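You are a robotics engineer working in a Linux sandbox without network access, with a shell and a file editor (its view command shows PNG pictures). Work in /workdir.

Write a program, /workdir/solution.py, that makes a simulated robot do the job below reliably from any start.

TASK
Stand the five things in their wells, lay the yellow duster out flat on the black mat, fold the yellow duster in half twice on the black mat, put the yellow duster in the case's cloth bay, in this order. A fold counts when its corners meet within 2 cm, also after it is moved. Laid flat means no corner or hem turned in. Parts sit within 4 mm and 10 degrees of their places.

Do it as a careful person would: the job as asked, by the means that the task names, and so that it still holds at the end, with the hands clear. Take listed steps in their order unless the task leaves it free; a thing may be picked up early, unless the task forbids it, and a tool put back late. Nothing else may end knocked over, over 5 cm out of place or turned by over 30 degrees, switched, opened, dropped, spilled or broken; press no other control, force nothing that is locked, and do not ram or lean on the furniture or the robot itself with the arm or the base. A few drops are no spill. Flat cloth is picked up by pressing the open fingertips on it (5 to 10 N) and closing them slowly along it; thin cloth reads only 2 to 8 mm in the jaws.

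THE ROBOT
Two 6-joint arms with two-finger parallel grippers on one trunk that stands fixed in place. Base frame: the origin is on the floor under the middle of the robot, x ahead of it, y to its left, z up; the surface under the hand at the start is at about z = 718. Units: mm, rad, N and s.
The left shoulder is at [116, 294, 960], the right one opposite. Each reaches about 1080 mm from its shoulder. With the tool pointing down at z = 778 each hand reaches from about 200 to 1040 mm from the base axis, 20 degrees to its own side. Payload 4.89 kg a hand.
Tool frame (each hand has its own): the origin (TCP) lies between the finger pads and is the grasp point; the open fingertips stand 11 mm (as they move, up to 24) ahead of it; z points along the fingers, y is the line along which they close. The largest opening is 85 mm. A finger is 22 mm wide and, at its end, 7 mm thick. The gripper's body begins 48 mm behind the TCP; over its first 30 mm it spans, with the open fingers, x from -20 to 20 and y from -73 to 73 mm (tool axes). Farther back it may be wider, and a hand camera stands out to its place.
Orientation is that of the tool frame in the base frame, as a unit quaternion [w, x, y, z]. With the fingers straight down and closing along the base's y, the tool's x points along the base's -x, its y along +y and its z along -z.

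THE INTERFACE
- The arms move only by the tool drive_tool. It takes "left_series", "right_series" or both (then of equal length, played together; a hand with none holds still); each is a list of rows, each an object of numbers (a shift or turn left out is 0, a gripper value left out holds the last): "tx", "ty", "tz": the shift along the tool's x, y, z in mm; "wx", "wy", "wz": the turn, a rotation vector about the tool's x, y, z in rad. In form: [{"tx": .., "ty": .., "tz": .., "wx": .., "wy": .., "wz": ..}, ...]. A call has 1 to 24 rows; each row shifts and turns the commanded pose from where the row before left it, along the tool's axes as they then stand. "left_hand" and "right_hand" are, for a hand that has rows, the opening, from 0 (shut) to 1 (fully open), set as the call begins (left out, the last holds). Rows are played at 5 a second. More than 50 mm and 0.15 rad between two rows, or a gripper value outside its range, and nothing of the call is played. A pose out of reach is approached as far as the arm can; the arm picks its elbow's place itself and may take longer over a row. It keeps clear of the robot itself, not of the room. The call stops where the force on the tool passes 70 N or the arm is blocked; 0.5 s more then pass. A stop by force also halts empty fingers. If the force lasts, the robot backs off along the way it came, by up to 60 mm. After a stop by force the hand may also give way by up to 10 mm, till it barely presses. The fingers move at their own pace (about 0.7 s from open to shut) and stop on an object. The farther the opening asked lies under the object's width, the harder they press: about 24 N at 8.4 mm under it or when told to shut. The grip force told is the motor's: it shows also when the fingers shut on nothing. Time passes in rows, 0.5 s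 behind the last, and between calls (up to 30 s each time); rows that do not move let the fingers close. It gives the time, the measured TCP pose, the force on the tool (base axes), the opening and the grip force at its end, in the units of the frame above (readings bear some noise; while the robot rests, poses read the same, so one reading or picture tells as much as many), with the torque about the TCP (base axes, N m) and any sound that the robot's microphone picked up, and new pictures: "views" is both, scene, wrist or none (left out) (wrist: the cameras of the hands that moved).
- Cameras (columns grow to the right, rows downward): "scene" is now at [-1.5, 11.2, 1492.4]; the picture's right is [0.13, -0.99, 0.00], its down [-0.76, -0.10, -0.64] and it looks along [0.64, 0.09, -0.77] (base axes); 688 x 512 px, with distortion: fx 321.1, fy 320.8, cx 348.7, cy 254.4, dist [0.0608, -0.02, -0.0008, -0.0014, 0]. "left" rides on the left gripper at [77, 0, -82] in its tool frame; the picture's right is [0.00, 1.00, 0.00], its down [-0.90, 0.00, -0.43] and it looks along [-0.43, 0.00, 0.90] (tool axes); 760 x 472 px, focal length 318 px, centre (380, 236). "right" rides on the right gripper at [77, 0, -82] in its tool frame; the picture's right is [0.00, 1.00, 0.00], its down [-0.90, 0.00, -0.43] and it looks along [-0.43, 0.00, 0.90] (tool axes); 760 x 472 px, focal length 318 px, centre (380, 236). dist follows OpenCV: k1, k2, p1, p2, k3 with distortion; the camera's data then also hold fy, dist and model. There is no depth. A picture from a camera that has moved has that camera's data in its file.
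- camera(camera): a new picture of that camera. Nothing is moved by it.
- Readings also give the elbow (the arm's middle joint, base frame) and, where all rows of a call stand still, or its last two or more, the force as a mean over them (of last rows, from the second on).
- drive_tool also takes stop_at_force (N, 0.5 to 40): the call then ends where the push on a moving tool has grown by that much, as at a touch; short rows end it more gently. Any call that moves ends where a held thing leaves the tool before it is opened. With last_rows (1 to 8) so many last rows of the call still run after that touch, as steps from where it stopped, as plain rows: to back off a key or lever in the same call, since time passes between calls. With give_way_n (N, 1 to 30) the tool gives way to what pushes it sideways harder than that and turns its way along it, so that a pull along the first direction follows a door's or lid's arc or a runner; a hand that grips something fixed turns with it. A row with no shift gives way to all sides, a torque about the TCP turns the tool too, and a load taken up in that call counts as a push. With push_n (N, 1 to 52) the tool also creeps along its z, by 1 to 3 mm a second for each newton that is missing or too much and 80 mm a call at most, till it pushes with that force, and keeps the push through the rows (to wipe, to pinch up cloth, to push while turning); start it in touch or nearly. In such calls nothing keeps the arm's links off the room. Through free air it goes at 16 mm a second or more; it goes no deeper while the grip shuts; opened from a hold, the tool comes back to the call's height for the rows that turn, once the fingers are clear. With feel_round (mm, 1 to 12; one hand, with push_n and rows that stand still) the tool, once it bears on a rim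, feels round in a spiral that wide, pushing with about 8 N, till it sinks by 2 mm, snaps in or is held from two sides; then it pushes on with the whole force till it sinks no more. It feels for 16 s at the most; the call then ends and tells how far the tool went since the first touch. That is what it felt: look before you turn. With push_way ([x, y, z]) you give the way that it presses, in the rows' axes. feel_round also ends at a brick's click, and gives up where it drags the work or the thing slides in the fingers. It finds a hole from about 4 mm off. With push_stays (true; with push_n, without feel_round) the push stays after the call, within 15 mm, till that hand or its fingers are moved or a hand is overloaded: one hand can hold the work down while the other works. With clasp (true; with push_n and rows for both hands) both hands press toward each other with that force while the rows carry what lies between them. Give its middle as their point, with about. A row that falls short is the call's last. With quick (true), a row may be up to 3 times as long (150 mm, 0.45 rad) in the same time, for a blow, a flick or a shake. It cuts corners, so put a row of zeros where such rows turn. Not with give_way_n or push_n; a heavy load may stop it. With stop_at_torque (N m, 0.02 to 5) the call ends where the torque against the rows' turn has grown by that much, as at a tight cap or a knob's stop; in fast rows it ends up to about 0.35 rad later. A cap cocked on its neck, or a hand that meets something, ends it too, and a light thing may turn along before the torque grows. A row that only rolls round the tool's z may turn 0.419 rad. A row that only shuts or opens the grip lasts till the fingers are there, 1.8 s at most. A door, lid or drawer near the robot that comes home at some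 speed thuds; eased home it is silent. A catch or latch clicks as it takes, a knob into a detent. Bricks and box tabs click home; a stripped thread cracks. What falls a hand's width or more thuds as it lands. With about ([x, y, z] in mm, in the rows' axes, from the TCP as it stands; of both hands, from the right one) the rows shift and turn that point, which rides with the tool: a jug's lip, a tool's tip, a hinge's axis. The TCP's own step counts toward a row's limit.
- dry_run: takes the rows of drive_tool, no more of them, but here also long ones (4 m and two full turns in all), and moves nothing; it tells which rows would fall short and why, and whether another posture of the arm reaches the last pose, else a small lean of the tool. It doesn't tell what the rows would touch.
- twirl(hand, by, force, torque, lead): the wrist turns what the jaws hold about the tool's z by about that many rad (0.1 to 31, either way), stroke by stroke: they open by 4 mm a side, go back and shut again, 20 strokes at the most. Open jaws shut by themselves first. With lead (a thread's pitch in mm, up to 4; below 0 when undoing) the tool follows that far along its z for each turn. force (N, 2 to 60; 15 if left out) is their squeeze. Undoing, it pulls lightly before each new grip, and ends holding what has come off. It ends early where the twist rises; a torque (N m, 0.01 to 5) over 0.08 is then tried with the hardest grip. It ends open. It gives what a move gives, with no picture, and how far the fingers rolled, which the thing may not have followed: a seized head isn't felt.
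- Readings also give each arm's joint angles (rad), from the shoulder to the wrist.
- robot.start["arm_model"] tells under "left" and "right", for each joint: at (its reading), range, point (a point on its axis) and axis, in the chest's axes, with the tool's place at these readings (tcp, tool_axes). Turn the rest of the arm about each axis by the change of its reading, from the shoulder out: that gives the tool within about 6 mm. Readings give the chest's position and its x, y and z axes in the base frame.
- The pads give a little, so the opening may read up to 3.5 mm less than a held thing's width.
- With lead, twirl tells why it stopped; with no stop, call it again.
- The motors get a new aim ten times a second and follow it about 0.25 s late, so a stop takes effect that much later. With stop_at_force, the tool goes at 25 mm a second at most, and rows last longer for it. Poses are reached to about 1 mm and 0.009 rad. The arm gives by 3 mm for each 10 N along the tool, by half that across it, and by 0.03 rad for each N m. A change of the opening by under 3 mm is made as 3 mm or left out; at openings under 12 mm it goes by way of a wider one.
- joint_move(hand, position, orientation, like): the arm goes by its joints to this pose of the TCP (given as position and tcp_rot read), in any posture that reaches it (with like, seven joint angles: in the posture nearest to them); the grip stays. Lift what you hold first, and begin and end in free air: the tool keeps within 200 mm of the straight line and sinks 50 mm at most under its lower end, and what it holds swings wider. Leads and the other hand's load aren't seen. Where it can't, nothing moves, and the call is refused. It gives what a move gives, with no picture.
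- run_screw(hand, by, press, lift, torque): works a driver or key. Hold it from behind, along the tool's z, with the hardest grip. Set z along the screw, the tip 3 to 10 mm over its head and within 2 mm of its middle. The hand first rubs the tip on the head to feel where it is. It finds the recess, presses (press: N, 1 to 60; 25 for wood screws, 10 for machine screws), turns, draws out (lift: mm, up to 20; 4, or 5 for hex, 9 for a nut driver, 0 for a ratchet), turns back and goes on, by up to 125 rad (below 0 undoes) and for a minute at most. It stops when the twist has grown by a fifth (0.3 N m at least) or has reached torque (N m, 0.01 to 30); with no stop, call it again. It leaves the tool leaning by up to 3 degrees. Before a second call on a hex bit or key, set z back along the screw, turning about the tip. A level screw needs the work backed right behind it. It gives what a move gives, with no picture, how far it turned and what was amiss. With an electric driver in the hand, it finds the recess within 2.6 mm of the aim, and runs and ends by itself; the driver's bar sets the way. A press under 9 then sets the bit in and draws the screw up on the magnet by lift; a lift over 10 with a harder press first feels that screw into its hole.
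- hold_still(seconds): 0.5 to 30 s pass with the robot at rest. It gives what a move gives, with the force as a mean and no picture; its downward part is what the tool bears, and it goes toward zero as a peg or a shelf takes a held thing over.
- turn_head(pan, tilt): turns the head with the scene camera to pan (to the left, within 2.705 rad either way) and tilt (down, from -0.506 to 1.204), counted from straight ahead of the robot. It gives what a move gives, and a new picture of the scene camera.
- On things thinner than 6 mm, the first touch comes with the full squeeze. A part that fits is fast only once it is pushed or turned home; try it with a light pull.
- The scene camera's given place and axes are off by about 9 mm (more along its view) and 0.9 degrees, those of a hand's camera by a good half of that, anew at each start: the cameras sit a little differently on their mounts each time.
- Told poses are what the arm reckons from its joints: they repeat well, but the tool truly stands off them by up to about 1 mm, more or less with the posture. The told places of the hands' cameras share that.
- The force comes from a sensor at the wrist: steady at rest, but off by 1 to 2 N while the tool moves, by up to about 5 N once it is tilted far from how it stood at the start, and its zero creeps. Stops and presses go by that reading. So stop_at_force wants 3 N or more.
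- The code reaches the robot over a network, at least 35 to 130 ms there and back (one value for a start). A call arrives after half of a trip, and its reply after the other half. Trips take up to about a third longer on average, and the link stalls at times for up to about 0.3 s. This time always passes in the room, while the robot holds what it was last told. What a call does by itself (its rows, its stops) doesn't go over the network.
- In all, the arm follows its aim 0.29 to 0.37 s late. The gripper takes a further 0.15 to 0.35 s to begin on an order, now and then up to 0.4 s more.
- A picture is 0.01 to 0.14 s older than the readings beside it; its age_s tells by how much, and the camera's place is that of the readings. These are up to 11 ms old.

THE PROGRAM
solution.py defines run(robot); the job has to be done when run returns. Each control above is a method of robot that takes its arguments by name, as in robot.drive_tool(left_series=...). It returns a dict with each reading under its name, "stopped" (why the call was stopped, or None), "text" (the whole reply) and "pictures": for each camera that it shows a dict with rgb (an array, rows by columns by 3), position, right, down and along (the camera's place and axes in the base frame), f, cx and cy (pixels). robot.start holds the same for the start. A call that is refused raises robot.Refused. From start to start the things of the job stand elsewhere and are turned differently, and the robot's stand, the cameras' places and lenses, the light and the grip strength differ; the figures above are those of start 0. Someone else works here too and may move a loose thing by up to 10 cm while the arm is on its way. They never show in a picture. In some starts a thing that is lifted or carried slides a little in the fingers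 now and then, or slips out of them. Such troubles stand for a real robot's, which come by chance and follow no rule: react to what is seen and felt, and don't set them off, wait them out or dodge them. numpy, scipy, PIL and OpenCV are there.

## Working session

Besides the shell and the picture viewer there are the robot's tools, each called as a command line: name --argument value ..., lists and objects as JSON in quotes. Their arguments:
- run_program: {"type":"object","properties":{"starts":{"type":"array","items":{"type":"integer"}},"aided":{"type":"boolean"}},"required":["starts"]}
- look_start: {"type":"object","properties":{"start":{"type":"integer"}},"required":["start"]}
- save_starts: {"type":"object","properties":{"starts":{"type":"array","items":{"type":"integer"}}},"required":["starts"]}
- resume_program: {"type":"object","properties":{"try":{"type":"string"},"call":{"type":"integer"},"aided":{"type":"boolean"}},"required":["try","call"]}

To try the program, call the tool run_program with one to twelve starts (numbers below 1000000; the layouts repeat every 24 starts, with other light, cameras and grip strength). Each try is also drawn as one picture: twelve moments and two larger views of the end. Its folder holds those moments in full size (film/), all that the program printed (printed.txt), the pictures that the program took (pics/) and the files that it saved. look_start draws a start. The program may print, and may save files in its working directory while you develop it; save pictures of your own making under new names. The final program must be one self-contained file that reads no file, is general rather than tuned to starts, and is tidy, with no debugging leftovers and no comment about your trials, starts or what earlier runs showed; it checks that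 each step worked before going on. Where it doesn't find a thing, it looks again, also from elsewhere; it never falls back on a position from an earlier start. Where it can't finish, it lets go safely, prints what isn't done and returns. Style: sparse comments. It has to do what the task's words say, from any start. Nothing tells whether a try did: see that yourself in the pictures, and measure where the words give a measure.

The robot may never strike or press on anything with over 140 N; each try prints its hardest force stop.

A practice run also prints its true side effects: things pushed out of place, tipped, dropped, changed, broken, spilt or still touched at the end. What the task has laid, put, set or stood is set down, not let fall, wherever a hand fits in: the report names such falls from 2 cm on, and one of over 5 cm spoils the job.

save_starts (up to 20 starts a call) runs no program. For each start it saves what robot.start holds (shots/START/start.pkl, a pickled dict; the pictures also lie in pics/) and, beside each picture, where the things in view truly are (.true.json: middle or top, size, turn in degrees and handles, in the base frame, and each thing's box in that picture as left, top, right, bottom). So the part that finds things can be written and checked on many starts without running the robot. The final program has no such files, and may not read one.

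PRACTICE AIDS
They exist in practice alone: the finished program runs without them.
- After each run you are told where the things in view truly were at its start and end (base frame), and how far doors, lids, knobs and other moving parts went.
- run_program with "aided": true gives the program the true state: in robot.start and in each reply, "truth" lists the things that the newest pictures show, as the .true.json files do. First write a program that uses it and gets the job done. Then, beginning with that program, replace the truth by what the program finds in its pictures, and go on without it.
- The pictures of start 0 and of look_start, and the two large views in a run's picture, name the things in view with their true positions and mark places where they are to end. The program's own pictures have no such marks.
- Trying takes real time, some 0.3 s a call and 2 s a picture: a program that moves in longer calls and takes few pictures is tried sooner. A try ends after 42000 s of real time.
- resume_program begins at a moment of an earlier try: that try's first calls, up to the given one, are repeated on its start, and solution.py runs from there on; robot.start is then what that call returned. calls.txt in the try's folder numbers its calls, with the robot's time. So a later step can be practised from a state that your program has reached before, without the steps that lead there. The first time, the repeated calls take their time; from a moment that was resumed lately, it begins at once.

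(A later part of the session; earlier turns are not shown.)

```bash
cd /workdir && cat src/d_things.py src/e_cloth.py
```

```text
# ---------------------------------------------------------------- the five things

SIZES = {"cleaner": (38, 38, 85), "oil": (29, 29, 68), "tuner": (42, 24, 46), "tin": (52, 52, 40),
         "slide": (24, 24, 60)}
# Round things as convex parts, each a list of (radius, height); the first part is the coloured one.
PROFILES = {"cleaner": [[(19, 1.5), (19, 68.5), (17.5, 70.5)], [(10, 70.5), (10, 85.5)]],
            "oil": [[(14.5, 1.5), (14.5, 53.5), (13, 56)], [(7.5, 56), (7.5, 68.3)]],
            "tin": [[(26, 1.5), (26, 34), (24.3, 39.7)]],
            "slide": [[(12, 0), (12, 60)]]}
TOP_RINGS = {"tin": 23.2, "slide": 9.3}
DISPLAY = (34, 16)


def ramp(value, low, high):
    return np.clip((value - low) / (high - low), 0, 1)


def tint(name, colours):
    """How much white-balanced colours look like those of a thing, from 0 to 1."""
    logs = np.log(colours + 12)
    a, b = logs[..., 0] - logs[..., 1], logs[..., 1] - logs[..., 2]
    if name == "cleaner":
        return ramp(-b, 0.08, 0.2) * ramp(-a, -0.08, 0.02)
    if name == "oil":
        return ramp(-a, 0.03, 0.18) * ramp(b, 0.08, 0.16)
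    if name == "tuner":
        return ramp(-b, 0.1, 0.22) * ramp(a, 0.06, 0.16)
    if name == "tin":
        return ramp(a + 0.3 * b, 0.42, 0.55) * ramp(b, 0.06, 0.14) * ramp(a - b, -0.3, -0.05)
    return ramp(b, 0.27, 0.42) * ramp(b - a, -0.18, -0.03) * ramp(a, -0.05, 0.05)


def yellowness(colours):
    return (colours[..., :2].min(axis=-1) - colours[..., 2]) / (colours.max(axis=-1) + 10)


class Thing:
    """One of the five things at a pose, with its foot sunk by so much in a well."""

    def __init__(self, name, middle, axes, sunk=0.0):
        self.name, self.middle, self.axes, self.sunk = name, np.asarray(middle, float), axes, sunk
        self.half = np.array(SIZES[name]) / 2
        self.round = name in PROFILES

    def solid(self):
        return self.middle, self.axes, self.half, self.round

    def moved(self, shift, rot=np.eye(3)):
        return Thing(self.name, shift + rot @ self.middle, rot @ self.axes)

    def to_room(self, local):
        return self.middle + np.maximum(local, [-np.inf, -np.inf, self.sunk - self.half[2]]) @ self.axes.T

    def skin(self, parts=None, around=12, levels=4):
        """Points all over its surface."""
        if not self.round:
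            cube = np.array(list(itertools.product(np.linspace(-1, 1, levels + 1), repeat=3)))
            return self.to_room(cube[np.sum(np.abs(cube) == 1, axis=1) >= 2] * self.half)
        ring = np.array([heading(a) for a in np.linspace(0, 2 * np.pi, around, endpoint=False)])
        rings = [ring * r + UP * (z - self.half[2]) for part in PROFILES[self.name][:parts]
                 for r, z in list(np.linspace(part[0], part[1], levels)) + part[2:]]
        return self.to_room(np.vstack(rings))

    def balls(self):
        return np.pad(self.skin(), ((0, 0), (0, 1)), constant_values=3.0)

    def meets(self, other):
        return Obstacles([self.solid()]).gap(other.balls()) < 0

    def crown(self, eye):
        """Points of the cap, lid, display or bore that are seen from eye."""
        eye = (eye - self.middle) @ self.axes + UP * self.half[2]
        points = np.array([(-1, -1, 0), (-1, 1, 0), (1, -1, 0), (1, 1, 0)]) * self.half
        parts = PROFILES.get(self.name, ())
        if len(parts) > 1:
            points = np.vstack([points * 0.2 + UP * (2 * self.half[2] - down) for down in (3, 11)])
            seen = ~hidden(points, eye, parts[:1])
        else:
            points = points * (0.35 if self.round else np.array([0.25, 0.1, 0])) + UP * 2 * self.half[2]
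            seen = np.full(4, eye[2] > 2 * self.half[2] + 0.25 * length(eye[:2]))
        return self.to_room(points[seen] - UP * self.half[2])

    def twins(self):
        """Poses in which its coloured part fills about the same room."""
        if not self.round:
            return [Thing(self.name, self.middle, self.axes @ turn([0, k * np.pi / 2, 0])) for k in (1, 2, 3)]
        cap = 2 * self.half[2] - PROFILES[self.name][0][-1][1]
        return [Thing(self.name, self.to_room(-UP * cap), self.axes @ turn([np.pi, 0, 0]))]

    def outline(self, eye, spacing=5.0):
        """The edges seen from eye, as points and tangents."""
        eye = (eye - self.middle) @ self.axes + UP * self.half[2]
        edges, top_seen = [], eye[2] > 2 * self.half[2] + 0.2 * length(eye[:2])
        if self.round:
            parts = PROFILES[self.name]
            for part in parts:
                edges += [(points[seen], along[seen]) for points, along in lathe_edges(part, eye, spacing)
                          for seen in [~hidden(points, eye, [other for other in parts if other is not part])]]
            if self.name in TOP_RINGS and top_seen:
                edges.append(circle(TOP_RINGS[self.name], 2 * self.half[2], spacing * 0.7))
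        else:
            eye = eye - UP * self.half[2]
            for (i, j, k), sj, sk in itertools.product(((0, 1, 2), (1, 2, 0), (2, 0, 1)), (-1, 1), (-1, 1)):
                if (eye[j] * sj > self.half[j]) != (eye[k] * sk > self.half[k]):
                    points = np.zeros((int(2 * self.half[i] / spacing), 3))
                    points[:, i] = np.linspace(-1, 1, len(points)) * (self.half[i] - 3)
                    points[:, j], points[:, k] = sj * (self.half[j] - 0.4), sk * (self.half[k] - 0.4)
                    edges.append((points + UP * self.half[2], np.tile(np.eye(3)[i], (len(points), 1))))
            if top_seen:
                points, outward = box_outline(0, 0, 2 * self.half[2], DISPLAY, int(25 / spacing))
                edges.append((points, np.cross(UP, outward)))
        points, along = (np.vstack(part) for part in zip(*edges))
        return self.to_room(points - UP * self.half[2]), along @ self.axes.T


def circle(radius, z, spacing):
    angles = np.linspace(0, 2 * np.pi, int(2 * np.pi * radius / spacing), endpoint=False)
    ring = np.column_stack([np.cos(angles), np.sin(angles), 0 * angles])
    return ring * radius + UP * z, ring[:, [1, 0, 2]] * [-1, 1, 0]


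def lathe_edges(profile, eye, spacing):
    """The outline of a convex round part: its rims where one side of them is seen, and its two flanks."""
    corners = np.array([(0, profile[0][1])] + profile + [(0, profile[-1][1])], float)
    normals = np.diff(corners, axis=0)[:, ::-1] * [1, -1]
    for (radius, z), below, above in zip(profile, normals, normals[1:]):
        points, along = circle(radius, z, spacing)
        sight = np.column_stack([points[:, :2] @ eye[:2] / radius - radius, eye[2] - points[:, 2]])
        edge = (sight @ below > 0) != (sight @ above > 0)
        yield points[edge], along[edge]
    (radius, low), (_, high) = profile[:2]
    for side in (-1, 1) if length(eye[:2]) > radius * 1.2 else ():
        count = int((high - low) * length(unit(eye)[:2]) / spacing)
        flank = heading(bearing(eye) + side * np.arccos(radius / length(eye[:2]))) * radius
        yield flank + UP * np.linspace(low + 2, high - 2, count)[:, None], np.tile(UP, (count, 1))


def hidden(points, eye, parts):
    sight = (eye - points) / length(eye - points)[:, None]
    probes = points + sight * np.array([2, 5, 9, 14, 22, 35])[:, None, None]
    covered = np.zeros(len(points), bool)
    for part in parts:
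        covered |= np.any((length(probes[..., :2]) < part[0][0]) & (probes[..., 2] > part[0][1])
                          & (probes[..., 2] < part[-1][1]), axis=0)
    return covered


class Evidence:
    """What one picture tells about one of the things."""

    def __init__(self, view, name, white, bench, others=()):
        self.view = view
        colours = view.smooth * np.float32(white.mean() / white)
        logs = np.log(colours + 25)
        self.tint = tint(name, colours).astype(np.float32)
        self.layers = np.dstack([logs.mean(axis=2), 2 * (logs[..., 0] - logs[..., 1]),
                                 2 * (logs[..., 1] - logs[..., 2])])
        dx, dy = (cv2.Sobel(self.layers, cv2.CV_32F, *order) / 8 for order in ((1, 0), (0, 1)))
        self.tensor = np.dstack([np.sum(a * b, axis=2) for a, b in ((dx, dx), (dx, dy), (dy, dy))])
        self.usable = view.clear.copy()
        for other in others:
            self.usable &= ~view.shadow(other.skin())
        rows, columns = np.indices(view.grey.shape)
        self.telling = self.usable.copy()
        if name in ("tin", "slide"):
            # The floor and the duster have much the same colours as these two.
            over_table = inside(bench.to_local(view.on_level(np.dstack([columns, rows]), bench.origin[2])), TABLE, -8)
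            blobs, _ = ndimage.label(over_table & (yellowness(colours) > 0.3))
            large = np.bincount(blobs.ravel()) > 5000 * view.scale(bench.to_room(MAT)) ** 2
            self.telling &= over_table & ~ndimage.binary_dilation(large[blobs] & (blobs > 0), iterations=3)
        bright = colours.max(axis=2) / white.mean()
        light, dark, plain = ramp(bright, 0.5, 0.8), ramp(-bright, -0.7, -0.45), 1 - self.tint
        digits = ramp(cv2.blur(logs[..., 1] - logs[..., 0], (5, 5)), -0.05, 0.05)
        self.crown = {"cleaner": plain * light, "oil": plain * (0.4 + 0.6 * dark), "slide": dark, "tin": plain,
                      "tuner": 2 * digits - 0.5}[name]

    def lines(self, thing, spacing):
        """Outline points, their pixels and their outward normals in the picture."""
        points, along = thing.outline(self.view.place, spacing)
        pixels = self.view.project(points)
        normals = (self.view.project(points + along) - pixels)[:, ::-1] * [1, -1]
        return points, pixels, normals / np.maximum(length(normals), 1e-9)[:, None]

    def scores(self, thing, shifts=np.zeros((1, 3))):
        """For shifted copies of a thing: how well edges and colour fit, and how much of it is in view."""
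        _, pixels, normals = self.lines(thing, 5.0)
        middle = self.view.project(thing.middle)
        slides = self.view.project(thing.middle + shifts)[:, None] - middle
        hull = cv2.convexHull(np.float32(self.view.project(thing.skin(1, levels=2))))[:, 0]
        hull = np.vstack([hull, (hull + np.roll(hull, 1, axis=0)) / 2])
        centre = (hull.min(axis=0) + hull.max(axis=0)) / 2

        def at(places):
            spots = np.clip((places + slides).round().astype(int), 0, np.array(self.tint.shape[::-1]) - 1)
            return spots[..., 1], spots[..., 0]

        def mean(values, weights):
            return np.sum(values * weights, axis=1) / (weights.sum(axis=1) + 2)

        spots = at(pixels)
        tensor, seen = self.tensor[spots], self.usable[spots]
        across = np.sum(tensor * np.column_stack([normals[:, 0] ** 2, 2 * normals.prod(axis=1), normals[:, 1] ** 2]), 2)
        edges = mean((across / (tensor[..., 0] + tensor[..., 2] + 0.04 ** 2)) ** 2, seen)
        inner = at(np.vstack([centre + (hull - centre) * k for k in (0.75, 0.92)]))
        outer = at(centre + (hull - centre) * 1.3)
        colour = mean(self.tint[inner], self.telling[inner]) - mean(self.tint[outer], self.telling[outer])
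        top = at(self.view.project(thing.crown(self.view.place)))
        return 0.6 * edges + 0.35 * colour + 0.2 * mean(self.crown[top] - 0.5, self.usable[top]), seen.mean(axis=1)

    def edges(self, thing, reach):
        """Outline points, the pixels of the edges found near them, and the normals there."""
        points, pixels, normals = self.lines(thing, 2.5)
        steps = np.arange(-reach - 1, reach + 1.01, 0.25)
        lines = np.clip(pixels[:, None] + steps[:, None] * normals[:, None], -9, 9999).astype(np.float32)
        profile = cv2.remap(self.layers, lines, None, cv2.INTER_CUBIC)
        slope = length(ndimage.gaussian_filter1d(profile, 2.0, axis=1, order=1, mode="nearest")) * 4
        peaks = slope * (slope == ndimage.maximum_filter1d(slope, 5, axis=1)) * (np.abs(steps) < reach)
        best = (np.sqrt(peaks) * (1 - 0.5 * (steps / reach) ** 2)).argmax(axis=1)
        pixels = pixels + steps[best][:, None] * normals
        spots = np.clip(pixels.round().astype(int), 0, np.array(self.tint.shape[::-1]) - 1)
        found = self.usable[spots[:, 1], spots[:, 0]] & (peaks[np.arange(len(best)), best] > 0.025)
        return points[found], pixels[found], normals[found]


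def fitness(evidence, thing, shifts=np.zeros((1, 3))):
    scores, shares = np.array([e.scores(thing, shifts) for e in evidence]).transpose(1, 0, 2)
    return np.sum(scores * shares, axis=0) / (shares.sum(axis=0) + 0.1 * len(evidence))


def snap(evidence, thing, reaches, leeway=(10, 10, 10, 0.3, 0.3, 0.3), axes=np.eye(3)):
    """Draws a thing's outline onto the edges in the pictures. leeway is its likely error along and about axes."""
    def varied(x):
        shift, spin = (x * leeway).reshape(2, 3) @ axes.T
        return Thing(thing.name, thing.middle + shift, turn(spin) @ thing.axes, thing.sunk)

    def errors(x):
        now = varied(x)
        return np.concatenate([np.sum((view.project(now.to_room(local)) - pixels) * normals, axis=1)
                               for view, local, pixels, normals in edges])

    x = np.zeros(6)
    for reach in reaches:
        now = varied(x)
        edges = [(e.view, (points - now.middle) @ now.axes, pixels, normals) for e in evidence
                 for points, pixels, normals in [e.edges(now, max(2, reach * e.view.scale(now.middle)))]]
        for _ in range(4):
            miss = errors(x)
            slopes = np.column_stack([(errors(x + step) - miss) / 1e-3 for step in np.eye(6) * 1e-3])
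            weighted = slopes.T / (1 + (miss / max(0.7, reach / 2)) ** 2)
            x = x - np.linalg.solve(weighted @ slopes + np.eye(6), weighted @ miss + x)
    return varied(x)


def attitudes(name):
    """Ways in which a thing may stand, lean or lie."""
    if name in PROFILES:
        rings = ((0, 1), (0.2, 6), (0.42, 10), (1.15, 20), (1.36, 20), (1.57, 24), (1.8, 20), (np.pi, 1))
        return [turn(heading(a) * tilt) for tilt, count in rings[:6 if name == "slide" else 8]
                for a in np.linspace(0, 2 * np.pi, count, endpoint=False)]
    leans = [np.eye(3)] + [turn(heading(a * np.pi / 4) * tilt) for a in range(8) for tilt in (0.27, 0.52)]
    rests = [np.eye(3), turn([np.pi / 2, 0, 0]), turn([0, np.pi / 2, 0])]
    return [lean @ turn(UP * a) @ rest for lean in leans for rest in rests for a in np.arange(12) * np.pi / 12]


def likely_spots(evidence, name, bench):
    """Places on the bench where the pictures agree on a patch of a thing's colour."""
    xs, ys = np.arange(-560, 580, 4.0), np.arange(-310, 220, 4.0)
    points = np.array([bench.grid(xs, ys, z) for z in (15, 30, 45, 60, 75)])
    total, count = 0, 0
    for e in evidence:
        values = e.view.sample(e.tint * e.telling, points)
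        near, wide = (ndimage.uniform_filter(values, (1, n, n)) for n in (SIZES[name][1] // 4 | 1, 31))
        total = total + np.sqrt(np.maximum(near - wide, 0))
        count = count + e.view.sample(e.usable, points)
    votes = total / (count + 0.5)
    for _ in range(4):
        best = np.unravel_index(votes.argmax(), votes.shape)
        if votes[best] < 0.1:
            return
        yield points[best]
        votes[length((points - points[best])[..., :2]) < 45] = 0


def find_thing(evidence, name, bench, clearance, hunch=None):
    """The pose that explains the pictures best, and its score. clearance gives heights over what is underneath."""
    def judged(guess):
        fitted = snap(evidence, guess, (4, 3, 2, 1))
        hover = abs(clearance(fitted.skin(around=24, levels=12), -2).min())
        return fitness(evidence, fitted)[0] - 0.15 * ramp(hover, 3, 25) + 0.02 * fitted.axes[2, 2], fitted

    def rested(spot, attitude):
        thing = Thing(name, spot, bench.axes @ attitude)
        shifts = offsets - UP * clearance(thing.skin() + offsets[:, None], -3).min(axis=1)[:, None]
        scores = fitness(evidence, thing, shifts)
        return scores.max(), thing.moved(shifts[scores.argmax()])

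    def improved(so_far, guesses, count):
        leaders = sorted(guesses, key=lambda pair: -pair[0])[:count]
        return max([so_far] + [judged(thing) for _, thing in leaders], key=lambda pair: pair[0])

    ticks = np.arange(-21, 21.1, 3)
    offsets = bench.grid(ticks, ticks).reshape(-1, 3) - bench.origin
    best = judged(hunch) if hunch and evidence else (-1.0, None)
    for spot in likely_spots(evidence, name, bench) if evidence else ():
        tries = [rested(spot, attitude) for attitude in attitudes(name)]
        best = improved(improved(best, tries[:1], 1), tries, 7)
        for _ in range(3):
            best = improved(best, [best] + [(0, twin) for twin in best[1].twins()], 4)
        if best[0] > 0.6:
            return best
    if name in PROFILES and evidence:
        tiles = bench.grid(np.arange(-400, 300, 45), np.arange(-255, 140, 45), 35).reshape(-1, 3)
        best = improved(best, [rested(spot, np.eye(3)) for spot in tiles], 4)
    return best


# ---------------------------------------------------------------- the duster's outline

SIDE = 315.0
# A pinch leaves a crease, which would curl a corner if it were any nearer to it.
MARGIN = 30


def fit_line(points):
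    """Middle, direction from first to last, and largest miss of a line through points."""
    middle = points.mean(axis=0)
    along = np.linalg.svd(points - middle, full_matrices=False)[2][0]
    along = along * np.sign(along @ (points[-1] - points[0]))
    return middle, along, length(np.cross(points - middle, along)).max()


def crossing(a, u, b, v):
    return a + u * np.cross(b - a, v)[2] / max(np.cross(u, v)[2], 0.05)


def cloth_depth(view, points, white, least):
    """How far points of a millimetre grid lie inside the duster's shape in a picture; NaN where it shows nothing."""
    colours = view.sample(view.smooth, points) * (white.mean() / white)
    blobs, _ = ndimage.label(ndimage.binary_opening(yellowness(colours) > least, np.ones((3, 3))))
    core = (np.bincount(blobs.ravel()) > 6000)[blobs] & (blobs > 0)
    strength = colours[..., :2].min(axis=-1) - colours[..., 2]
    mask = core & (strength > ndimage.maximum_filter(strength, 9) / 2)
    mask = ndimage.binary_fill_holes(mask | ndimage.binary_erosion(core, iterations=3))
    depth = np.where(mask, ndimage.distance_transform_edt(mask) - 0.5, 0.5 - ndimage.distance_transform_edt(~mask))
    return np.where(ndimage.binary_erosion(view.sample(view.clear, points) > 0.5, iterations=7), depth, np.nan)


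def corner_tips(view, frame, white):
    """Where a picture shows the outermost tip, and the top layer's, of a corner that points along the frame's x."""
    points = frame.grid(np.arange(-110, 30, 0.5), np.arange(-70, 70, 0.5))
    colours = view.sample(view.smooth, points) * (white.mean() / white)
    cloth = yellowness(colours) > 0.15
    relief = 200 * ndimage.gaussian_gradient_magnitude(np.log(colours[..., 1] + 10), 1.0)
    for mask, least in ((cloth, 3), (cloth & (relief < 1.5 + 2.5 * np.median(relief[:, :60])), 6)):
        blobs, _ = ndimage.label(ndimage.binary_opening(mask, iterations=least))
        inner = blobs[:, :60]
        part = frame.to_local(points[blobs == np.bincount(inner[inner > 0], minlength=1).argmax()])
        yield part[part[:, 0].argmax()]


def corner_gap(views, frame, white):
    """The distance between those two tips, each taken where its lines of sight meet."""
    if not views:
        raise Trouble("the duster's corners are not to be seen")
    tips = []
    for seen in zip(*(corner_tips(view, frame, white) for view in views)):
        across = [np.cross(np.eye(3), unit(tip - frame.to_local(view.place))) for view, tip in zip(views, seen)]
        tips.append(np.linalg.lstsq(np.vstack(across), np.hstack(list(map(np.dot, across, seen))), rcond=0.1)[0])
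    return length(tips[0] - tips[1])


Hold = collections.namedtuple("Hold", "index along clean after_corner before_corner")


class Spread:
    """The duster as it lies: its outline in the bench frame, anticlockwise with a point each millimetre.

    Pictures from several sides agree on the outline only where it lies low; raised tells how far they differ.
    relief is a map of how fast the shading changes, which it does at every fold.
    """

    def __init__(self, views, bench, white, level=3.0):
        self.low = np.array([-200, TABLE[2] + 6])
        points = bench.grid(np.arange(self.low[0], TABLE[1] - 6), np.arange(self.low[1], 330), level)
        least = np.where(inside(bench.to_local(points), BOARD, 10), 0.28, 0.15)
        for view in views:
            settle_on_mat(view, bench)
        depths = np.reshape([cloth_depth(view, points, white, least) for view in views], (-1, *least.shape))
        mask = np.nansum(depths.clip(-30, 10), axis=0) > 0
        if mask.sum() < 6000:
            raise Trouble("the duster is not to be seen")
        shades = [ndimage.gaussian_gradient_magnitude(np.log(view.sample(view.smooth[..., 1], points) + 10), 2.0)
                  for view in views]
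        self.relief = 100 * np.sum(shades, axis=0, where=depths > 8) / np.sum(depths > 8, axis=0).clip(1)
        contour = max(cv2.findContours(np.uint8(mask), cv2.RETR_EXTERNAL, cv2.CHAIN_APPROX_NONE)[0], key=len)
        ring = ndimage.gaussian_filter1d(contour[::-1, 0].astype(float), 1.0, axis=0, mode="wrap")
        way = np.cumsum(length(ring - np.roll(ring, 1, axis=0)))
        ring = np.column_stack([np.interp(np.arange(way[-1]), way, c, period=way[-1]) for c in ring.T])
        on_ring = depths[:, ring[:, 1].round().astype(int), ring[:, 0].round().astype(int)]
        seen = (np.isfinite(on_ring).sum(axis=0) > 1) & inside(ring + self.low, TABLE, -9)
        self.raised = np.where(seen, np.fmax.reduce(on_ring) - np.fmin.reduce(on_ring), 10)
        self.ring = np.pad(ring + self.low, ((0, 0), (0, 1)))
        filled = np.argwhere(cv2.fillPoly(np.zeros(mask.shape, np.uint8), [contour], 1))
        self.share = len(filled) / SIDE ** 2
        self.middle = np.append(filled.mean(axis=0)[::-1] + self.low, 0)

    def stretch(self, first, count, way=1):
        return self.ring[(first + way * np.arange(count)) % len(self.ring)]

    def corners(self):
        """Outline points that stand out, each with how much it looks like one of the cloth's own corners."""
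        ahead, behind = (np.roll(self.ring, k, axis=0) - self.ring for k in (-12, 12))
        bend = np.arctan2(np.cross(-behind, ahead)[:, 2], np.sum(-behind * ahead, axis=1))
        found = {}
        for i in np.flatnonzero((bend > 0.6) & (bend == ndimage.maximum_filter1d(bend, 25, mode="wrap"))):
            (a, u, miss_a), (b, v, miss_b) = (fit_line(self.stretch(i + 5 * way, 22, way)) for way in (1, -1))
            tip = crossing(a, u, b, v)
            found[i] = (ramp(abs(u @ v), 0.5, 0.22) * ramp(length(self.ring - tip).min(), 5, 2.5)
                        * ramp(max(miss_a, miss_b), 2.0, 0.9) * ramp(np.roll(self.raised, 20 - i)[:41].mean(), 7, 3))
        return found

    def features(self, i):
        middle, along, miss = fit_line(self.stretch(i - 12, 25))
        patch = Frame(middle, bearing(along)).grid(np.arange(-14, 15, 2), np.arange(10, 41, 2))[..., :2] - self.low
        return along, miss, np.roll(self.raised, 10 - i)[:21].mean(), ndimage.map_coordinates(
            self.relief, patch.T[::-1], order=0).mean()

    def holds(self):
        """Places to pinch the outline; clean tells how much each looks like a single layer at a hem."""
        size, corners = len(self.ring), self.corners()
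        own = np.array(list(corners.values())) > 0.5
        for i in range(0, size, 4):
            offsets = wrap(np.array(list(corners)) - i, size)
            if np.all(np.abs(offsets) >= MARGIN):
                along, miss, raised, relief = self.features(i)
                clean = ramp(miss, 3.5, 1.2) * ramp(raised, 6, 1.5) * ramp(relief, 2.2, 0.45)
                yield Hold(i, along, clean, *(np.any(np.abs(offsets[own] - side * MARGIN) < 4) for side in (-1, 1)))

    def choices(self):
        """Pairs of holds on one hem, and single holds paired with themselves, each with its promise."""
        for first, last in itertools.product(list(self.holds()), repeat=2):
            count = (last.index - first.index) % len(self.ring)
            worth = 50 * first.after_corner + 50 * last.before_corner
            if count == 0:
                yield (30 + worth / 2) * first.clean + length(self.ring[first.index] - self.middle) / 20, first, last
            elif 96 <= count <= SIDE - 2 * MARGIN + 8 and first.clean * last.clean > 0.1:
                points = self.stretch(first.index, count)
                chord = unit(points[-1] - points[0])
                bow = length(np.cross(points - points[0], chord)).max() / count
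                raised = np.mean(np.roll(self.raised, -first.index)[:count] > 4)
                straight = ramp(min(chord @ first.along, chord @ last.along), 0.85, 0.97) * ramp(bow, 0.12, 0.03)
                yield (count + worth) * first.clean * last.clean * straight * (1 - raised / 2), first, last

    def square(self):
        """Corners of the four straight sides that fit the outline best, and how far the outline strays from them."""
        box = np.pad(cv2.boxPoints(cv2.minAreaRect(np.float32(self.ring[:, :2]))), ((0, 0), (0, 1))).astype(float)
        ends = np.sort([length(self.ring - corner).argmin() for corner in box])
        counts = (np.roll(ends, -1) - ends) % len(self.ring)
        if counts.min() < 60:
            return box, np.inf
        lines = [fit_line(self.stretch(i + 8, count - 16)) for i, count in zip(ends, counts)]
        corners = np.array([crossing(*lines[k][:2], lines[k - 1][0], -lines[k - 1][1]) for k in range(4)])
        return corners, max([miss for _, _, miss in lines] + [length(self.ring - corner).min() for corner in corners])

    def curls(self):
        """Where those corners of the open duster belong that stand up."""
        corners, stray = self.square()
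        if stray > 24 or self.share < 0.93:
            return []
        gaps = length(self.ring - corners[:, None])
        raised = np.array([self.raised[gap < gap.min() + 12].mean() for gap in gaps])
        return list(corners[(raised > 4.2) & (raised + gaps.min(axis=1) / 2 > 7)])

    def smooth(self):
        """Whether no flap lies turned back on top."""
        return np.sum(self.relief > 1.3) < 2400

    def folds(self):
        """How many times the duster is neatly halved: 0 if it lies flat, None if it is in disorder."""
        corners, stray = self.square()
        sides = np.sort(length(corners - np.roll(corners, 1, axis=0)))
        if stray < 9 and self.share > 0.965:
            return 0
        if stray < 11 and np.abs(sides - [160, 160, 318, 318]).max() < 10:
            return 1
        if stray < 13 and np.abs(sides - 161).max() < 10 and self.smooth():
            return 2
        return None
```

```bash
cd /workdir && cat src/g_pack.py src/i_run.py
```

```text
# ---------------------------------------------------------------- standing the things in their wells

WELL_VIEWS = [((-170, 0, 60), 270, 2.9), ((-170, 0, 60), 270, 1.7)]
# How far above a thing's foot the fingers end.
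GRIP_LEVEL = {"tin": 21.5, "cleaner": 42, "oil": 31, "slide": 33, "tuner": 24}


def grips_from_above(name):
    """Ways to hold a thing to stand it up: the tool's pose in the thing's frame, the width held, and a cost.

    At arm's length a box is taken by its near end, even askew, since the jaws turn it straight.
    """
    size = SIZES[name]
    leans = np.radians([0, -12, 12, -24, 24, -36, 36, -47, -57, -66, -78, -90])
    holds = list(itertools.product(leans, (17, 11, 6), range(1 if name in PROFILES else 2)))
    holds += [] if name in PROFILES else itertools.product(np.radians([-47, -52, -57]), (0, -7, -12), (0, -0.1, 0.1))
    for lean, inset, side in holds:
        rot, width = facing(side * np.pi / 2, lean), size[1 - round(side)]
        height = GRIP_LEVEL[name] + inset * np.cos(lean) + 9 * abs(np.sin(lean)) - size[2] / 2
        cost = lean ** 2 + (17 - inset) / 15 + 3 * abs(side - round(side))
        if lean or inset == 17:
            yield (UP * height - rot[:, 2] * (tip_reach(width) - inset), rot), width, cost


def grips_from_beside(name):
    size = SIZES[name]
    leans, sides = np.radians([0, -15, 15, -30, 30, -51, 51]), range(0, 4, 4 if name in PROFILES else 1)
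    for lean, way, height, side in itertools.product(leans, (-1, 1), (-5, -15, 8), sides):
        rot, width = facing(side * np.pi / 2, way * np.pi / 2 + lean), size[1 - side % 2]
        yield (UP * height - rot[:, 2] * (tip_reach(width) - 8), rot), width, lean ** 2 + abs(height + 5) / 15


class Packer(Worker):

    def seat(self, name, case=None):
        case = case or self.case
        middle = case.to_room([*WELLS[name][:2], WELL_FLOOR + SIZES[name][2] / 2])
        return Thing(name, middle, case.axes, FOAM_TOP - WELL_FLOOR)

    def seated(self, name):
        return name in self.things and self.things[name].sunk > 0

    def evidence(self, views, name, thing=None):
        others = [other for other in self.things.values() if other.name != name]
        return [Evidence(view, name, self.white, self.bench,
                         [other for other in others
                          if not thing or length(other.middle - view.place) < length(thing.middle - view.place)])
                for view in views]

    def find_case(self, views):
        """Looks for the case, which is loose, where it was and then, if its rim fits badly, farther off."""
        def likeness(fit):
            case, share = fit
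            return share + 0.3 * (fit is fits[0]) + sum(
                max(fitness(self.evidence(views, name), self.seat(name, case))[0],
                    fit_case(case, sights, [name], (3,), with_rim=False)[1]) for name in WELLS)

        sights = [(view, view.clear) for view in views]
        fits = [fit_case(self.case, sights, [], (9, 4, 2))]
        if fits[0][1] < 0.7:
            guesses = [match_sketch(view, self.case, RIM[:2], (195, 120), FOAM_TOP, 130,
                                    np.radians(np.arange(-36, 37, 3)), 4)[1] for view in views[:2]]
            fits += [fit_case(guess, sights, [], (9, 4, 2)) for guess in guesses]
            fits = [max(fits, key=likeness)]
        if fits[0][1] > 0.35:
            self.case = fits[0][0]

    def find_things(self, views=None):
        """Finds all five, with a closer look at those that are unclear or don't stand upright."""
        places = WELL_VIEWS if all(map(self.seated, SIZES)) else OVERVIEWS + WELL_VIEWS[:1]
        views = views or [view for place in places for view in self.look_from(self.hand, *place)]
        self.find_case(views)
        scores, self.things = {}, {name: self.seat(name) for name in SIZES if self.seated(name)}
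        for name in SIZES:
            scores[name], self.things[name] = self.find(views, name)
            if scores[name] < 0.38:
                del self.things[name]
        for name in SIZES:
            thing = self.things.get(name)
            if not (thing and (thing.sunk or scores[name] > 0.57 and thing.axes[2, 2] > 0.85)):
                self.search(name)

    def search(self, name):
        """Looks closely where a thing seems to be, and then all over the bench."""
        hunch, best = self.things.pop(name, None), 0.42
        spots = [(-280, -190, 30), (120, -190, 30), (-80, -40, 30), (-330, 30, 0), (-150, 170, 0), (100, 150, 0), MAT]
        for count, spot in enumerate([self.bench.to_local(hunch.middle)] + spots if hunch else spots):
            views = [view for yaw in (-0.9, 0.9)
                     for view in self.look_from(self.hand, spot, 260, np.pi / 2 + yaw, 0.15)]
            score, thing = self.find(views, name, hunch) if views else (0, None)
            if score > best:
                best, self.things[name] = score, thing
            if best > (0.48 if hunch and count == 0 else 0.55):
                return

    def find(self, views, name, hunch=None):
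        """Looks for a thing in its well first, then anywhere. Gives how well it fits, and the thing."""
        seat = self.seat(name)
        evidence = self.evidence(views, name, seat)
        score = fitness(evidence, snap(evidence, seat, (3, 2, 1), (0.8, 0.8, 0.1, 0.003, 0.003, 0.003)))[0]
        if score > 0.47:
            return score, seat
        free = find_thing(self.evidence(views, name), name, self.bench, self.clearance, hunch)
        return free if free[0] > score and length(free[1].middle - seat.middle) > 8 else (max(score, free[0]), seat)

    def access(self, thing, grip, openings, obstacles, picking):
        """The best turn about a thing's own axis to reach it with a grip: (cost, tool pose, opening), or None."""
        chain, options = self.chain[self.hand], []
        axes = thing.axes
        if thing.round:
            axes = tool_axes(axes[:, 2], np.cross(UP, axes[:, 2]) if abs(axes[2, 2]) < 0.99 else self.bench.axes[:, 1])
        for angle in np.linspace(0, 2 * np.pi, 36 if thing.round else 2, endpoint=False):
            p, rot = compose((thing.middle, axes @ turn(UP * angle)), grip)
            back = unit(UP - rot[:, 2]) * 65 if picking else UP * 40
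            joints = [chain.solve(p + back * k, rot, margin=0.03) for k in (0, 0.5, 1)]
            if any(q is None for q in joints) or np.abs(joints[0] - joints[2]).max() > 1:
                continue
            q = joints[0]
            strain = (2 * ramp(-q[2], -0.6, 0) ** 2 + 0.05 * abs(q[5]) + 0.5 * ramp(abs(q[5]), 2.85, 3.05)
                      + ramp(abs(np.cos(q[4])), 0.5, 1) + (1 + rot[2, 2]))
            for narrower, opening in enumerate(openings):
                local = hand_balls(opening)
                balls = [self.balls(self.hand, p + back * k, rot, q, local) for k, q in zip((0, 0.5, 1), joints)]
                balls = np.vstack(balls + [placed(hand_balls(openings[-1] - 8), p, rot)])
                balls[:, 3] += np.minimum(balls[:, 3] - 3.7, 20) * 0.3
                gap = obstacles.gap(balls)
                if gap > 0.5:
                    options.append((strain + 3 / (gap + 1.5) + 0.15 * narrower, (p, rot), opening))
                if gap > 12:
                    break
        return min(options, key=lambda option: option[0], default=None)

    def plan(self, name, goal):
        """The best way to bring a thing to a goal: (cost, pick pose, opening, place pose, width), or None."""
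        thing, plans = self.things[name], []
        others = [other for other in self.things.values() if other is not thing]
        if any(goal.meets(other) or other.meets(goal) for other in others):
            return None
        obstacles = self.obstacles(others)
        for start in [thing] + (thing.twins() if name == "slide" and thing.axes[2, 2] < 0.5 else []):
            for grip, width, cost in grips_from_above(name) if goal.axes[2, 2] > 0.5 else grips_from_beside(name):
                if plans and cost > min(plan[0] for plan in plans):
                    continue
                place = self.access(goal, grip, [width + 10], obstacles, False)
                pick = place and self.access(start, grip, [width + 26, width + 16, width + 8], obstacles, True)
                if pick:
                    plans.append((cost + place[0] + pick[0], pick[1], pick[2], place[1], width))
        return min(plans, key=lambda plan: plan[0], default=None)

    def as_expected(self, view, near):
        """Whether the things about a place, as far as a picture shows them well, are still where they were."""
        for name, thing in self.things.items():
            evidence = self.evidence([view], name, thing)
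            if not thing.sunk and length(thing.middle - near) < 200 and evidence[0].scores(thing)[1] > 0.7:
                if fitness(evidence, snap(evidence, thing, (3, 2, 1), (1, 1, 1, 0.03, 0.03, 0.03))) < 0.25:
                    return False
        return True

    def pick(self, name, pose, opening, width):
        """Takes a thing up. Returns it as it lies in the tool's frame."""
        hand, thing = self.hand, self.things[name]
        p, rot = pose
        back = unit(UP - rot[:, 2])
        self.travel(hand, p + back * 65, rot, grip=opening)
        view = self.look(hand)
        if not self.as_expected(view, thing.middle):
            raise Trouble("something has been moved")
        seen = snap(self.evidence([view], name, thing), thing, (3, 2, 1), (0.5, 0.5, 0.05, 0.002, 0.002, 0.02))
        p, rot = compose((seen.middle, seen.axes), compose(inverse((thing.middle, thing.axes)), pose))
        if self.move(hand, p, rot, stop_at_force=8):
            self.move(hand, p + back * 65, rot)
            raise Trouble(f"the fingers met something at the {name}")
        self.jaws({hand: width + 3}, rows=2)
        self.jaws({hand: width - 12}, rows=3)
        if abs(self.width(hand) - width + 1) > 4:
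            self.jaws({hand: opening}, rows=3)
            self.move(hand, p + back * 65, rot)
            raise Trouble(f"the {name} was missed")
        del self.things[name]
        held = seen.moved(*inverse(self.pose(hand)))
        self.lift(held)
        return held

    def lift(self, held):
        """Lifts a thing clear; one near the table's edge is first stood upright and brought in low over the board."""
        hand, (p, rot) = self.hand, self.pose(self.hand)
        thing = held.moved(p, rot)
        overhang = -180 - self.bench.to_local(thing.middle)[1]
        if overhang > 15:
            self.move(hand, p + UP * (BOARD_TOP + 6 - self.bench.to_local(thing.skin())[:, 2].min()), rot, step=10)
            righting = turn(np.cross(thing.axes[:, 2], UP) * (thing.axes[2, 2] > 0.8))
            for share in (1, 0.7, 0.4):
                goal = Thing(held.name, thing.middle + self.bench.axes[:, 1] * overhang * share, righting @ thing.axes)
                rise = BOARD_TOP + 7 - self.bench.to_local(goal.skin())[:, 2].min()
                with contextlib.suppress(Trouble):
                    self.travel(hand, *compose((goal.middle + UP * rise, goal.axes), inverse((held.middle, held.axes))),
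                                load=held.balls() + [0, 0, 0, 2], step=12, swing=0.08)
                    break
        self.move(hand, self.pose(hand)[0] + UP * 19, step=10)

    def in_hand(self, held, width):
        """Looks how a thing now lies in the fingers; it may have slid and turned between the pads."""
        def slid(angle, depth):
            thing = Thing(held.name, held.middle + sight * depth, turn(rot[:, 1] * angle) @ held.axes)
            scores = fitness(evidence, thing, shifts)
            return scores.max(), thing.moved(shifts[scores.argmax()])

        def likelihood(thing):
            return fitness(evidence, thing)[0] - 0.004 * length(thing.skin() - held.skin()).mean()

        if self.width(self.hand) < width - 5:
            raise Trouble(f"the {held.name} slipped from the fingers")
        view = self.look(self.hand)
        evidence = [Evidence(view, held.name, self.white, self.bench)]
        p, rot = view.tool
        squared = tool_axes(held.axes[:, 2] * [1, 0, 1], np.array([0, 1.0, 0]))
        if not held.round:
            squared = max((squared @ turn(UP * k * np.pi / 2) for k in range(4)), key=lambda a: np.sum(a * held.axes))
        held = Thing(held.name, held.middle * [1, 0, 1], squared).moved(p, rot)
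        sight = unit(held.middle - view.place)
        shifts = np.cross(sight, rot[:, 1]) * np.arange(-15, 15.1, 0.5)[:, None]
        tries = [slid(angle, depth) for angle in np.radians(np.arange(-28, 29, 3.5)) for depth in range(-14, 15, 2)]
        guesses = [held] + [thing for _, thing in sorted(tries, key=lambda pair: -pair[0])[:8]]
        fits = [snap(evidence, guess, (1.5, 1, 0.7), (1, 0.1, 1, 0.002, 0.02, 0.002), rot) for guess in guesses]
        return max(fits, key=likelihood).moved(*inverse(view.tool)), view

    def put(self, held, width, pose, goal):
        """Carries a thing to its goal and sets it down there, or else on a free spot."""
        hand, name = self.hand, held.name
        for attempt in range(8):
            try:
                if attempt == 5:
                    goal, pose = self.refuge(held, width)
                self.travel(hand, pose[0] + UP * (goal.sunk + 24), pose[1], load=held.balls(), step=35)
            except Trouble:
                continue
            self.jaws({hand: width - 12})
            held, view = self.in_hand(held, width)
            goal = self.well_in(view, held) if goal.sunk else goal
            before, pose = pose, self.aligned(held, pose[1], goal)
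            if length(pose[0] - before[0]) < 6 and self.lower(pose, goal.sunk):
                break
        else:
            self.move(hand, at_height(self.pose(hand)[0], self.bench.origin[2] + 30), stop_at_force=6)
            goal = held.moved(*self.pose(hand))
        self.jaws({hand: width + 9}, rows=4)
        self.things[name] = goal
        p, rot = self.pose(hand)
        self.move(hand, p + unit(UP * 1.5 - rot[:, 2]) * 60, step=25)

    def well_in(self, view, held):
        """The seat for a held thing, as the picture from above its well shows it."""
        usable = view.clear.copy()
        for thing in [*self.things.values(), held.moved(*view.tool)]:
            usable &= ~ndimage.binary_dilation(view.shadow(thing.skin(around=24)), iterations=2)
        empty = [name for name in WELLS if not self.seated(name)]
        case, share = fit_case(self.case, [(view, usable)], empty, (7, 3.5, 2))
        if share > 0.4:
            self.case = fit_case(case, [(view, usable)], [held.name], (2.5, 1.5), with_rim=False)[0]
        else:
            self.find_case([view])
        return self.seat(held.name)

    def lower(self, pose, depth):
        """Lowers what is held to a pose, feeling for the hole if it meets the rim. Returns whether it got there."""
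        hand, (p, rot) = self.hand, pose
        self.move(hand, p + UP * (depth + 5), rot, step=10)
        self.move(hand, p - UP * 3, rot, step=2.5, stop_at_force=7)
        if depth and self.pose(hand)[0][2] > p[2] + 4:
            self.drive(**{hand + "_series": [STILL]}, push_n=8, feel_round=4, push_way=(-rot[2]).tolist())
        if self.pose(hand)[0][2] < p[2] + (4 if depth else 8):
            return True
        self.move(hand, self.pose(hand)[0] + UP * 25, step=10)
        return False

    @staticmethod
    def aligned(held, rot, goal):
        """The tool pose, with axes near rot, that brings a held thing to the goal."""
        axes = rot @ held.axes
        if held.round:
            axes = tool_axes(goal.axes[:, 2], axes[:, 1])
        else:
            axes = goal.axes @ turn(UP * np.pi * (axes[:, 0] @ goal.axes[:, 0] < 0))
        return compose((goal.middle, axes), inverse((held.middle, held.axes)))

    def free_spots(self, thing, lying):
        """Poses on the board, clear of the rest, that stand a thing up or lay it, best with its top toward the arm."""
        others = np.array([other.middle for other in self.things.values() if other.name != thing.name] + [0 * UP])
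        places = self.bench.to_room([(x, -208 if thing.axes[2, 2] > 0.95 else -185, BOARD_TOP)
                                     for x in range(-130, 81, 35)])
        places = sorted(places[~inside(self.case.to_local(places), CASE, 45)], key=lambda p: -length(others - p).min())
        lying = lying and abs(thing.axes[2, 2]) < 0.7
        for share, place in itertools.product((1, 0.5, 0) if lying else (0,), places[:4]):
            axes = self.bench.axes
            if lying:
                swing = wrap(bearing(self.chain[self.hand].base - place) - bearing(thing.axes[:, 2]))
                axes = turn(UP * swing * share) @ tool_axes(at_height(thing.axes[:, 2], 0), thing.axes[:, 1])
            if length(others - place).min() > 70:
                yield Thing(thing.name, place - UP * Thing(thing.name, 0 * UP, axes).skin(around=36)[:, 2].min(), axes)

    def refuge(self, held, width):
        """A free spot for a held thing, and the tool's pose there."""
        grip, now = inverse((held.middle, held.axes)), held.moved(*self.pose(self.hand))
        for goal in itertools.chain(self.free_spots(now, False), self.free_spots(now, True)):
            place = self.access(goal, grip, [width + 10], self.obstacles(), False)
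            if place:
                return goal, place[1]
        raise Trouble(f"there is no place to set the {held.name} down")

    def open_wells(self, filled, case=None):
        """The wells that a hand can get at while these are filled."""
        obstacles = self.obstacles([self.seat(name, case) for name in filled], case)
        return {name for name in WELLS if name not in filled and any(
            self.access(self.seat(name, case), grip, [width + 10], obstacles, False)
            for grip, width, _ in grips_from_above(name))}

    def slide_case(self, shift):
        """Slides the case along the board by its front wall. Returns whether there was room for that."""
        hand, moved = self.hand, Frame(self.case.origin + shift, self.case.yaw)
        if any(inside(moved.to_local(thing.skin()), CASE, 4).any() for thing in self.things.values() if not thing.sunk):
            return False
        things = Obstacles([thing.solid() for thing in self.things.values()])
        for x, roll in itertools.product((-45, -10, 25, 60), (np.pi, 0)):
            p, rot = self.case.to_room([x, -112, 50]), facing(self.case.yaw + roll)
            states = [(q, rot, self.chain[hand].solve(q, rot)) for q in p + [0 * UP, UP * 70, shift, shift + UP * 70]]
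            if all(state[2] is not None and things.gap(self.balls(hand, *state, hand_balls(26))) > 3
                   for state in states):
                self.travel(hand, p + UP * 70, rot, grip=26)
                if not self.move(hand, p, rot, stop_at_force=8):
                    self.jaws({hand: 0}, rows=4)
                    self.move(hand, p + shift, rot, stop_at_force=30)
                    self.case = Frame(self.case.origin + at_height(self.pose(hand)[0] - p, 0), self.case.yaw)
                    self.things.update({name: self.seat(name) for name in filter(self.seated, SIZES)})
                    self.jaws({hand: 26}, rows=4)
                self.move(hand, self.pose(hand)[0] + UP * 70, step=25)
                return True
        return False

    def draw_case_in(self, filled):
        """Brings the case nearer if an empty well is out of reach. Returns whether it did."""
        for way, distance in itertools.product([(0.25, -1, 0), (0.85, -0.5, 0)] @ self.case.axes.T, range(0, 66, 5)):
            if len(self.open_wells(filled, Frame(self.case.origin + way * distance, self.case.yaw))) + len(filled) == 5:
                self.home = self.case.origin if self.home is None and distance else self.home
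                return distance > 0 and self.slide_case(way * (distance + 6))
        return False

    def bring(self, goals):
        """Takes a thing to the first of these goals that can be reached. Returns that goal, if any."""
        for goal in goals:
            plan = self.plan(goal.name, goal)
            if plan:
                _, pick, opening, place, width = plan
                self.put(self.pick(goal.name, pick, opening, width), width, place, goal)
                return goal
        return None

    def pack_next(self, shifted):
        """Stands a thing in its well unless that bars another, or else makes room. Returns whether it seated one."""
        done = list(filter(self.seated, WELLS))
        waiting = [name for name in GRIP_LEVEL if name in self.things and name not in done]
        reachable = self.open_wells(done)
        goal = self.bring(self.seat(name) for name in waiting if self.open_wells(done + [name]) == reachable - {name})
        if goal or self.draw_case_in(done):
            return bool(goal) and self.seated(goal.name)
        spots = (spot for times, lying, name in itertools.product(range(3), (False, True), waiting)
                 if shifted[name] == times for spot in self.free_spots(self.things[name], lying))
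        goal = self.bring(spots) or self.bring(map(self.seat, waiting))
        if not goal:
            raise Trouble("what is left can't be reached" if waiting else "what is left is not to be seen")
        shifted[goal.name] += not goal.sunk
        return self.seated(goal.name)

    def pack(self, views):
        shifted = collections.Counter()
        for _ in range(20):
            self.find_things(views)
            views = None
            try:
                if all(map(self.seated, SIZES)):
                    home, self.home = self.home, None
                    if home is None or not self.slide_case(home - self.case.origin):
                        return
                while not all(map(self.seated, SIZES)) and self.pack_next(shifted):
                    pass
            except Trouble as trouble:
                print(f"Looking again: {trouble}.")
        if not all(map(self.seated, SIZES)):
            raise Trouble("not in its well: " + ", ".join(name for name in SIZES if not self.seated(name)))


# ---------------------------------------------------------------- the job

STEPS = ("stand the five things in their wells", "lay the duster flat", "fold the duster in half",
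         "fold the duster again", "put the duster in its bay with its corners together")


def stand_clear(worker):
    """Sets down whatever the hands still hold, and takes them away from the work."""
    for hand in HANDS:
        with contextlib.suppress(Trouble, worker.robot.Refused):
            if worker.reading[hand + "_grip_force"] > 8:
                worker.move(hand, at_height(worker.pose(hand)[0], worker.bench.origin[2] + 40), stop_at_force=6)
                worker.let_go([hand], worker.width(hand) + 20)
    for hand in HANDS:
        with contextlib.suppress(Trouble, worker.robot.Refused):
            worker.park(hand)


def run(robot):
    worker = Folder(robot)
    try:
        worker.pack(worker.survey())
        worker.fold_and_stow()
        print("Done: the five things stand in their wells and the duster lies folded in its bay.")
    except (Trouble, robot.Refused) as trouble:
        print(f"Stopped: {trouble}. Not done: {'; '.join(STEPS[worker.steps_done:])}.")
    if worker.case:
        stand_clear(worker)
```

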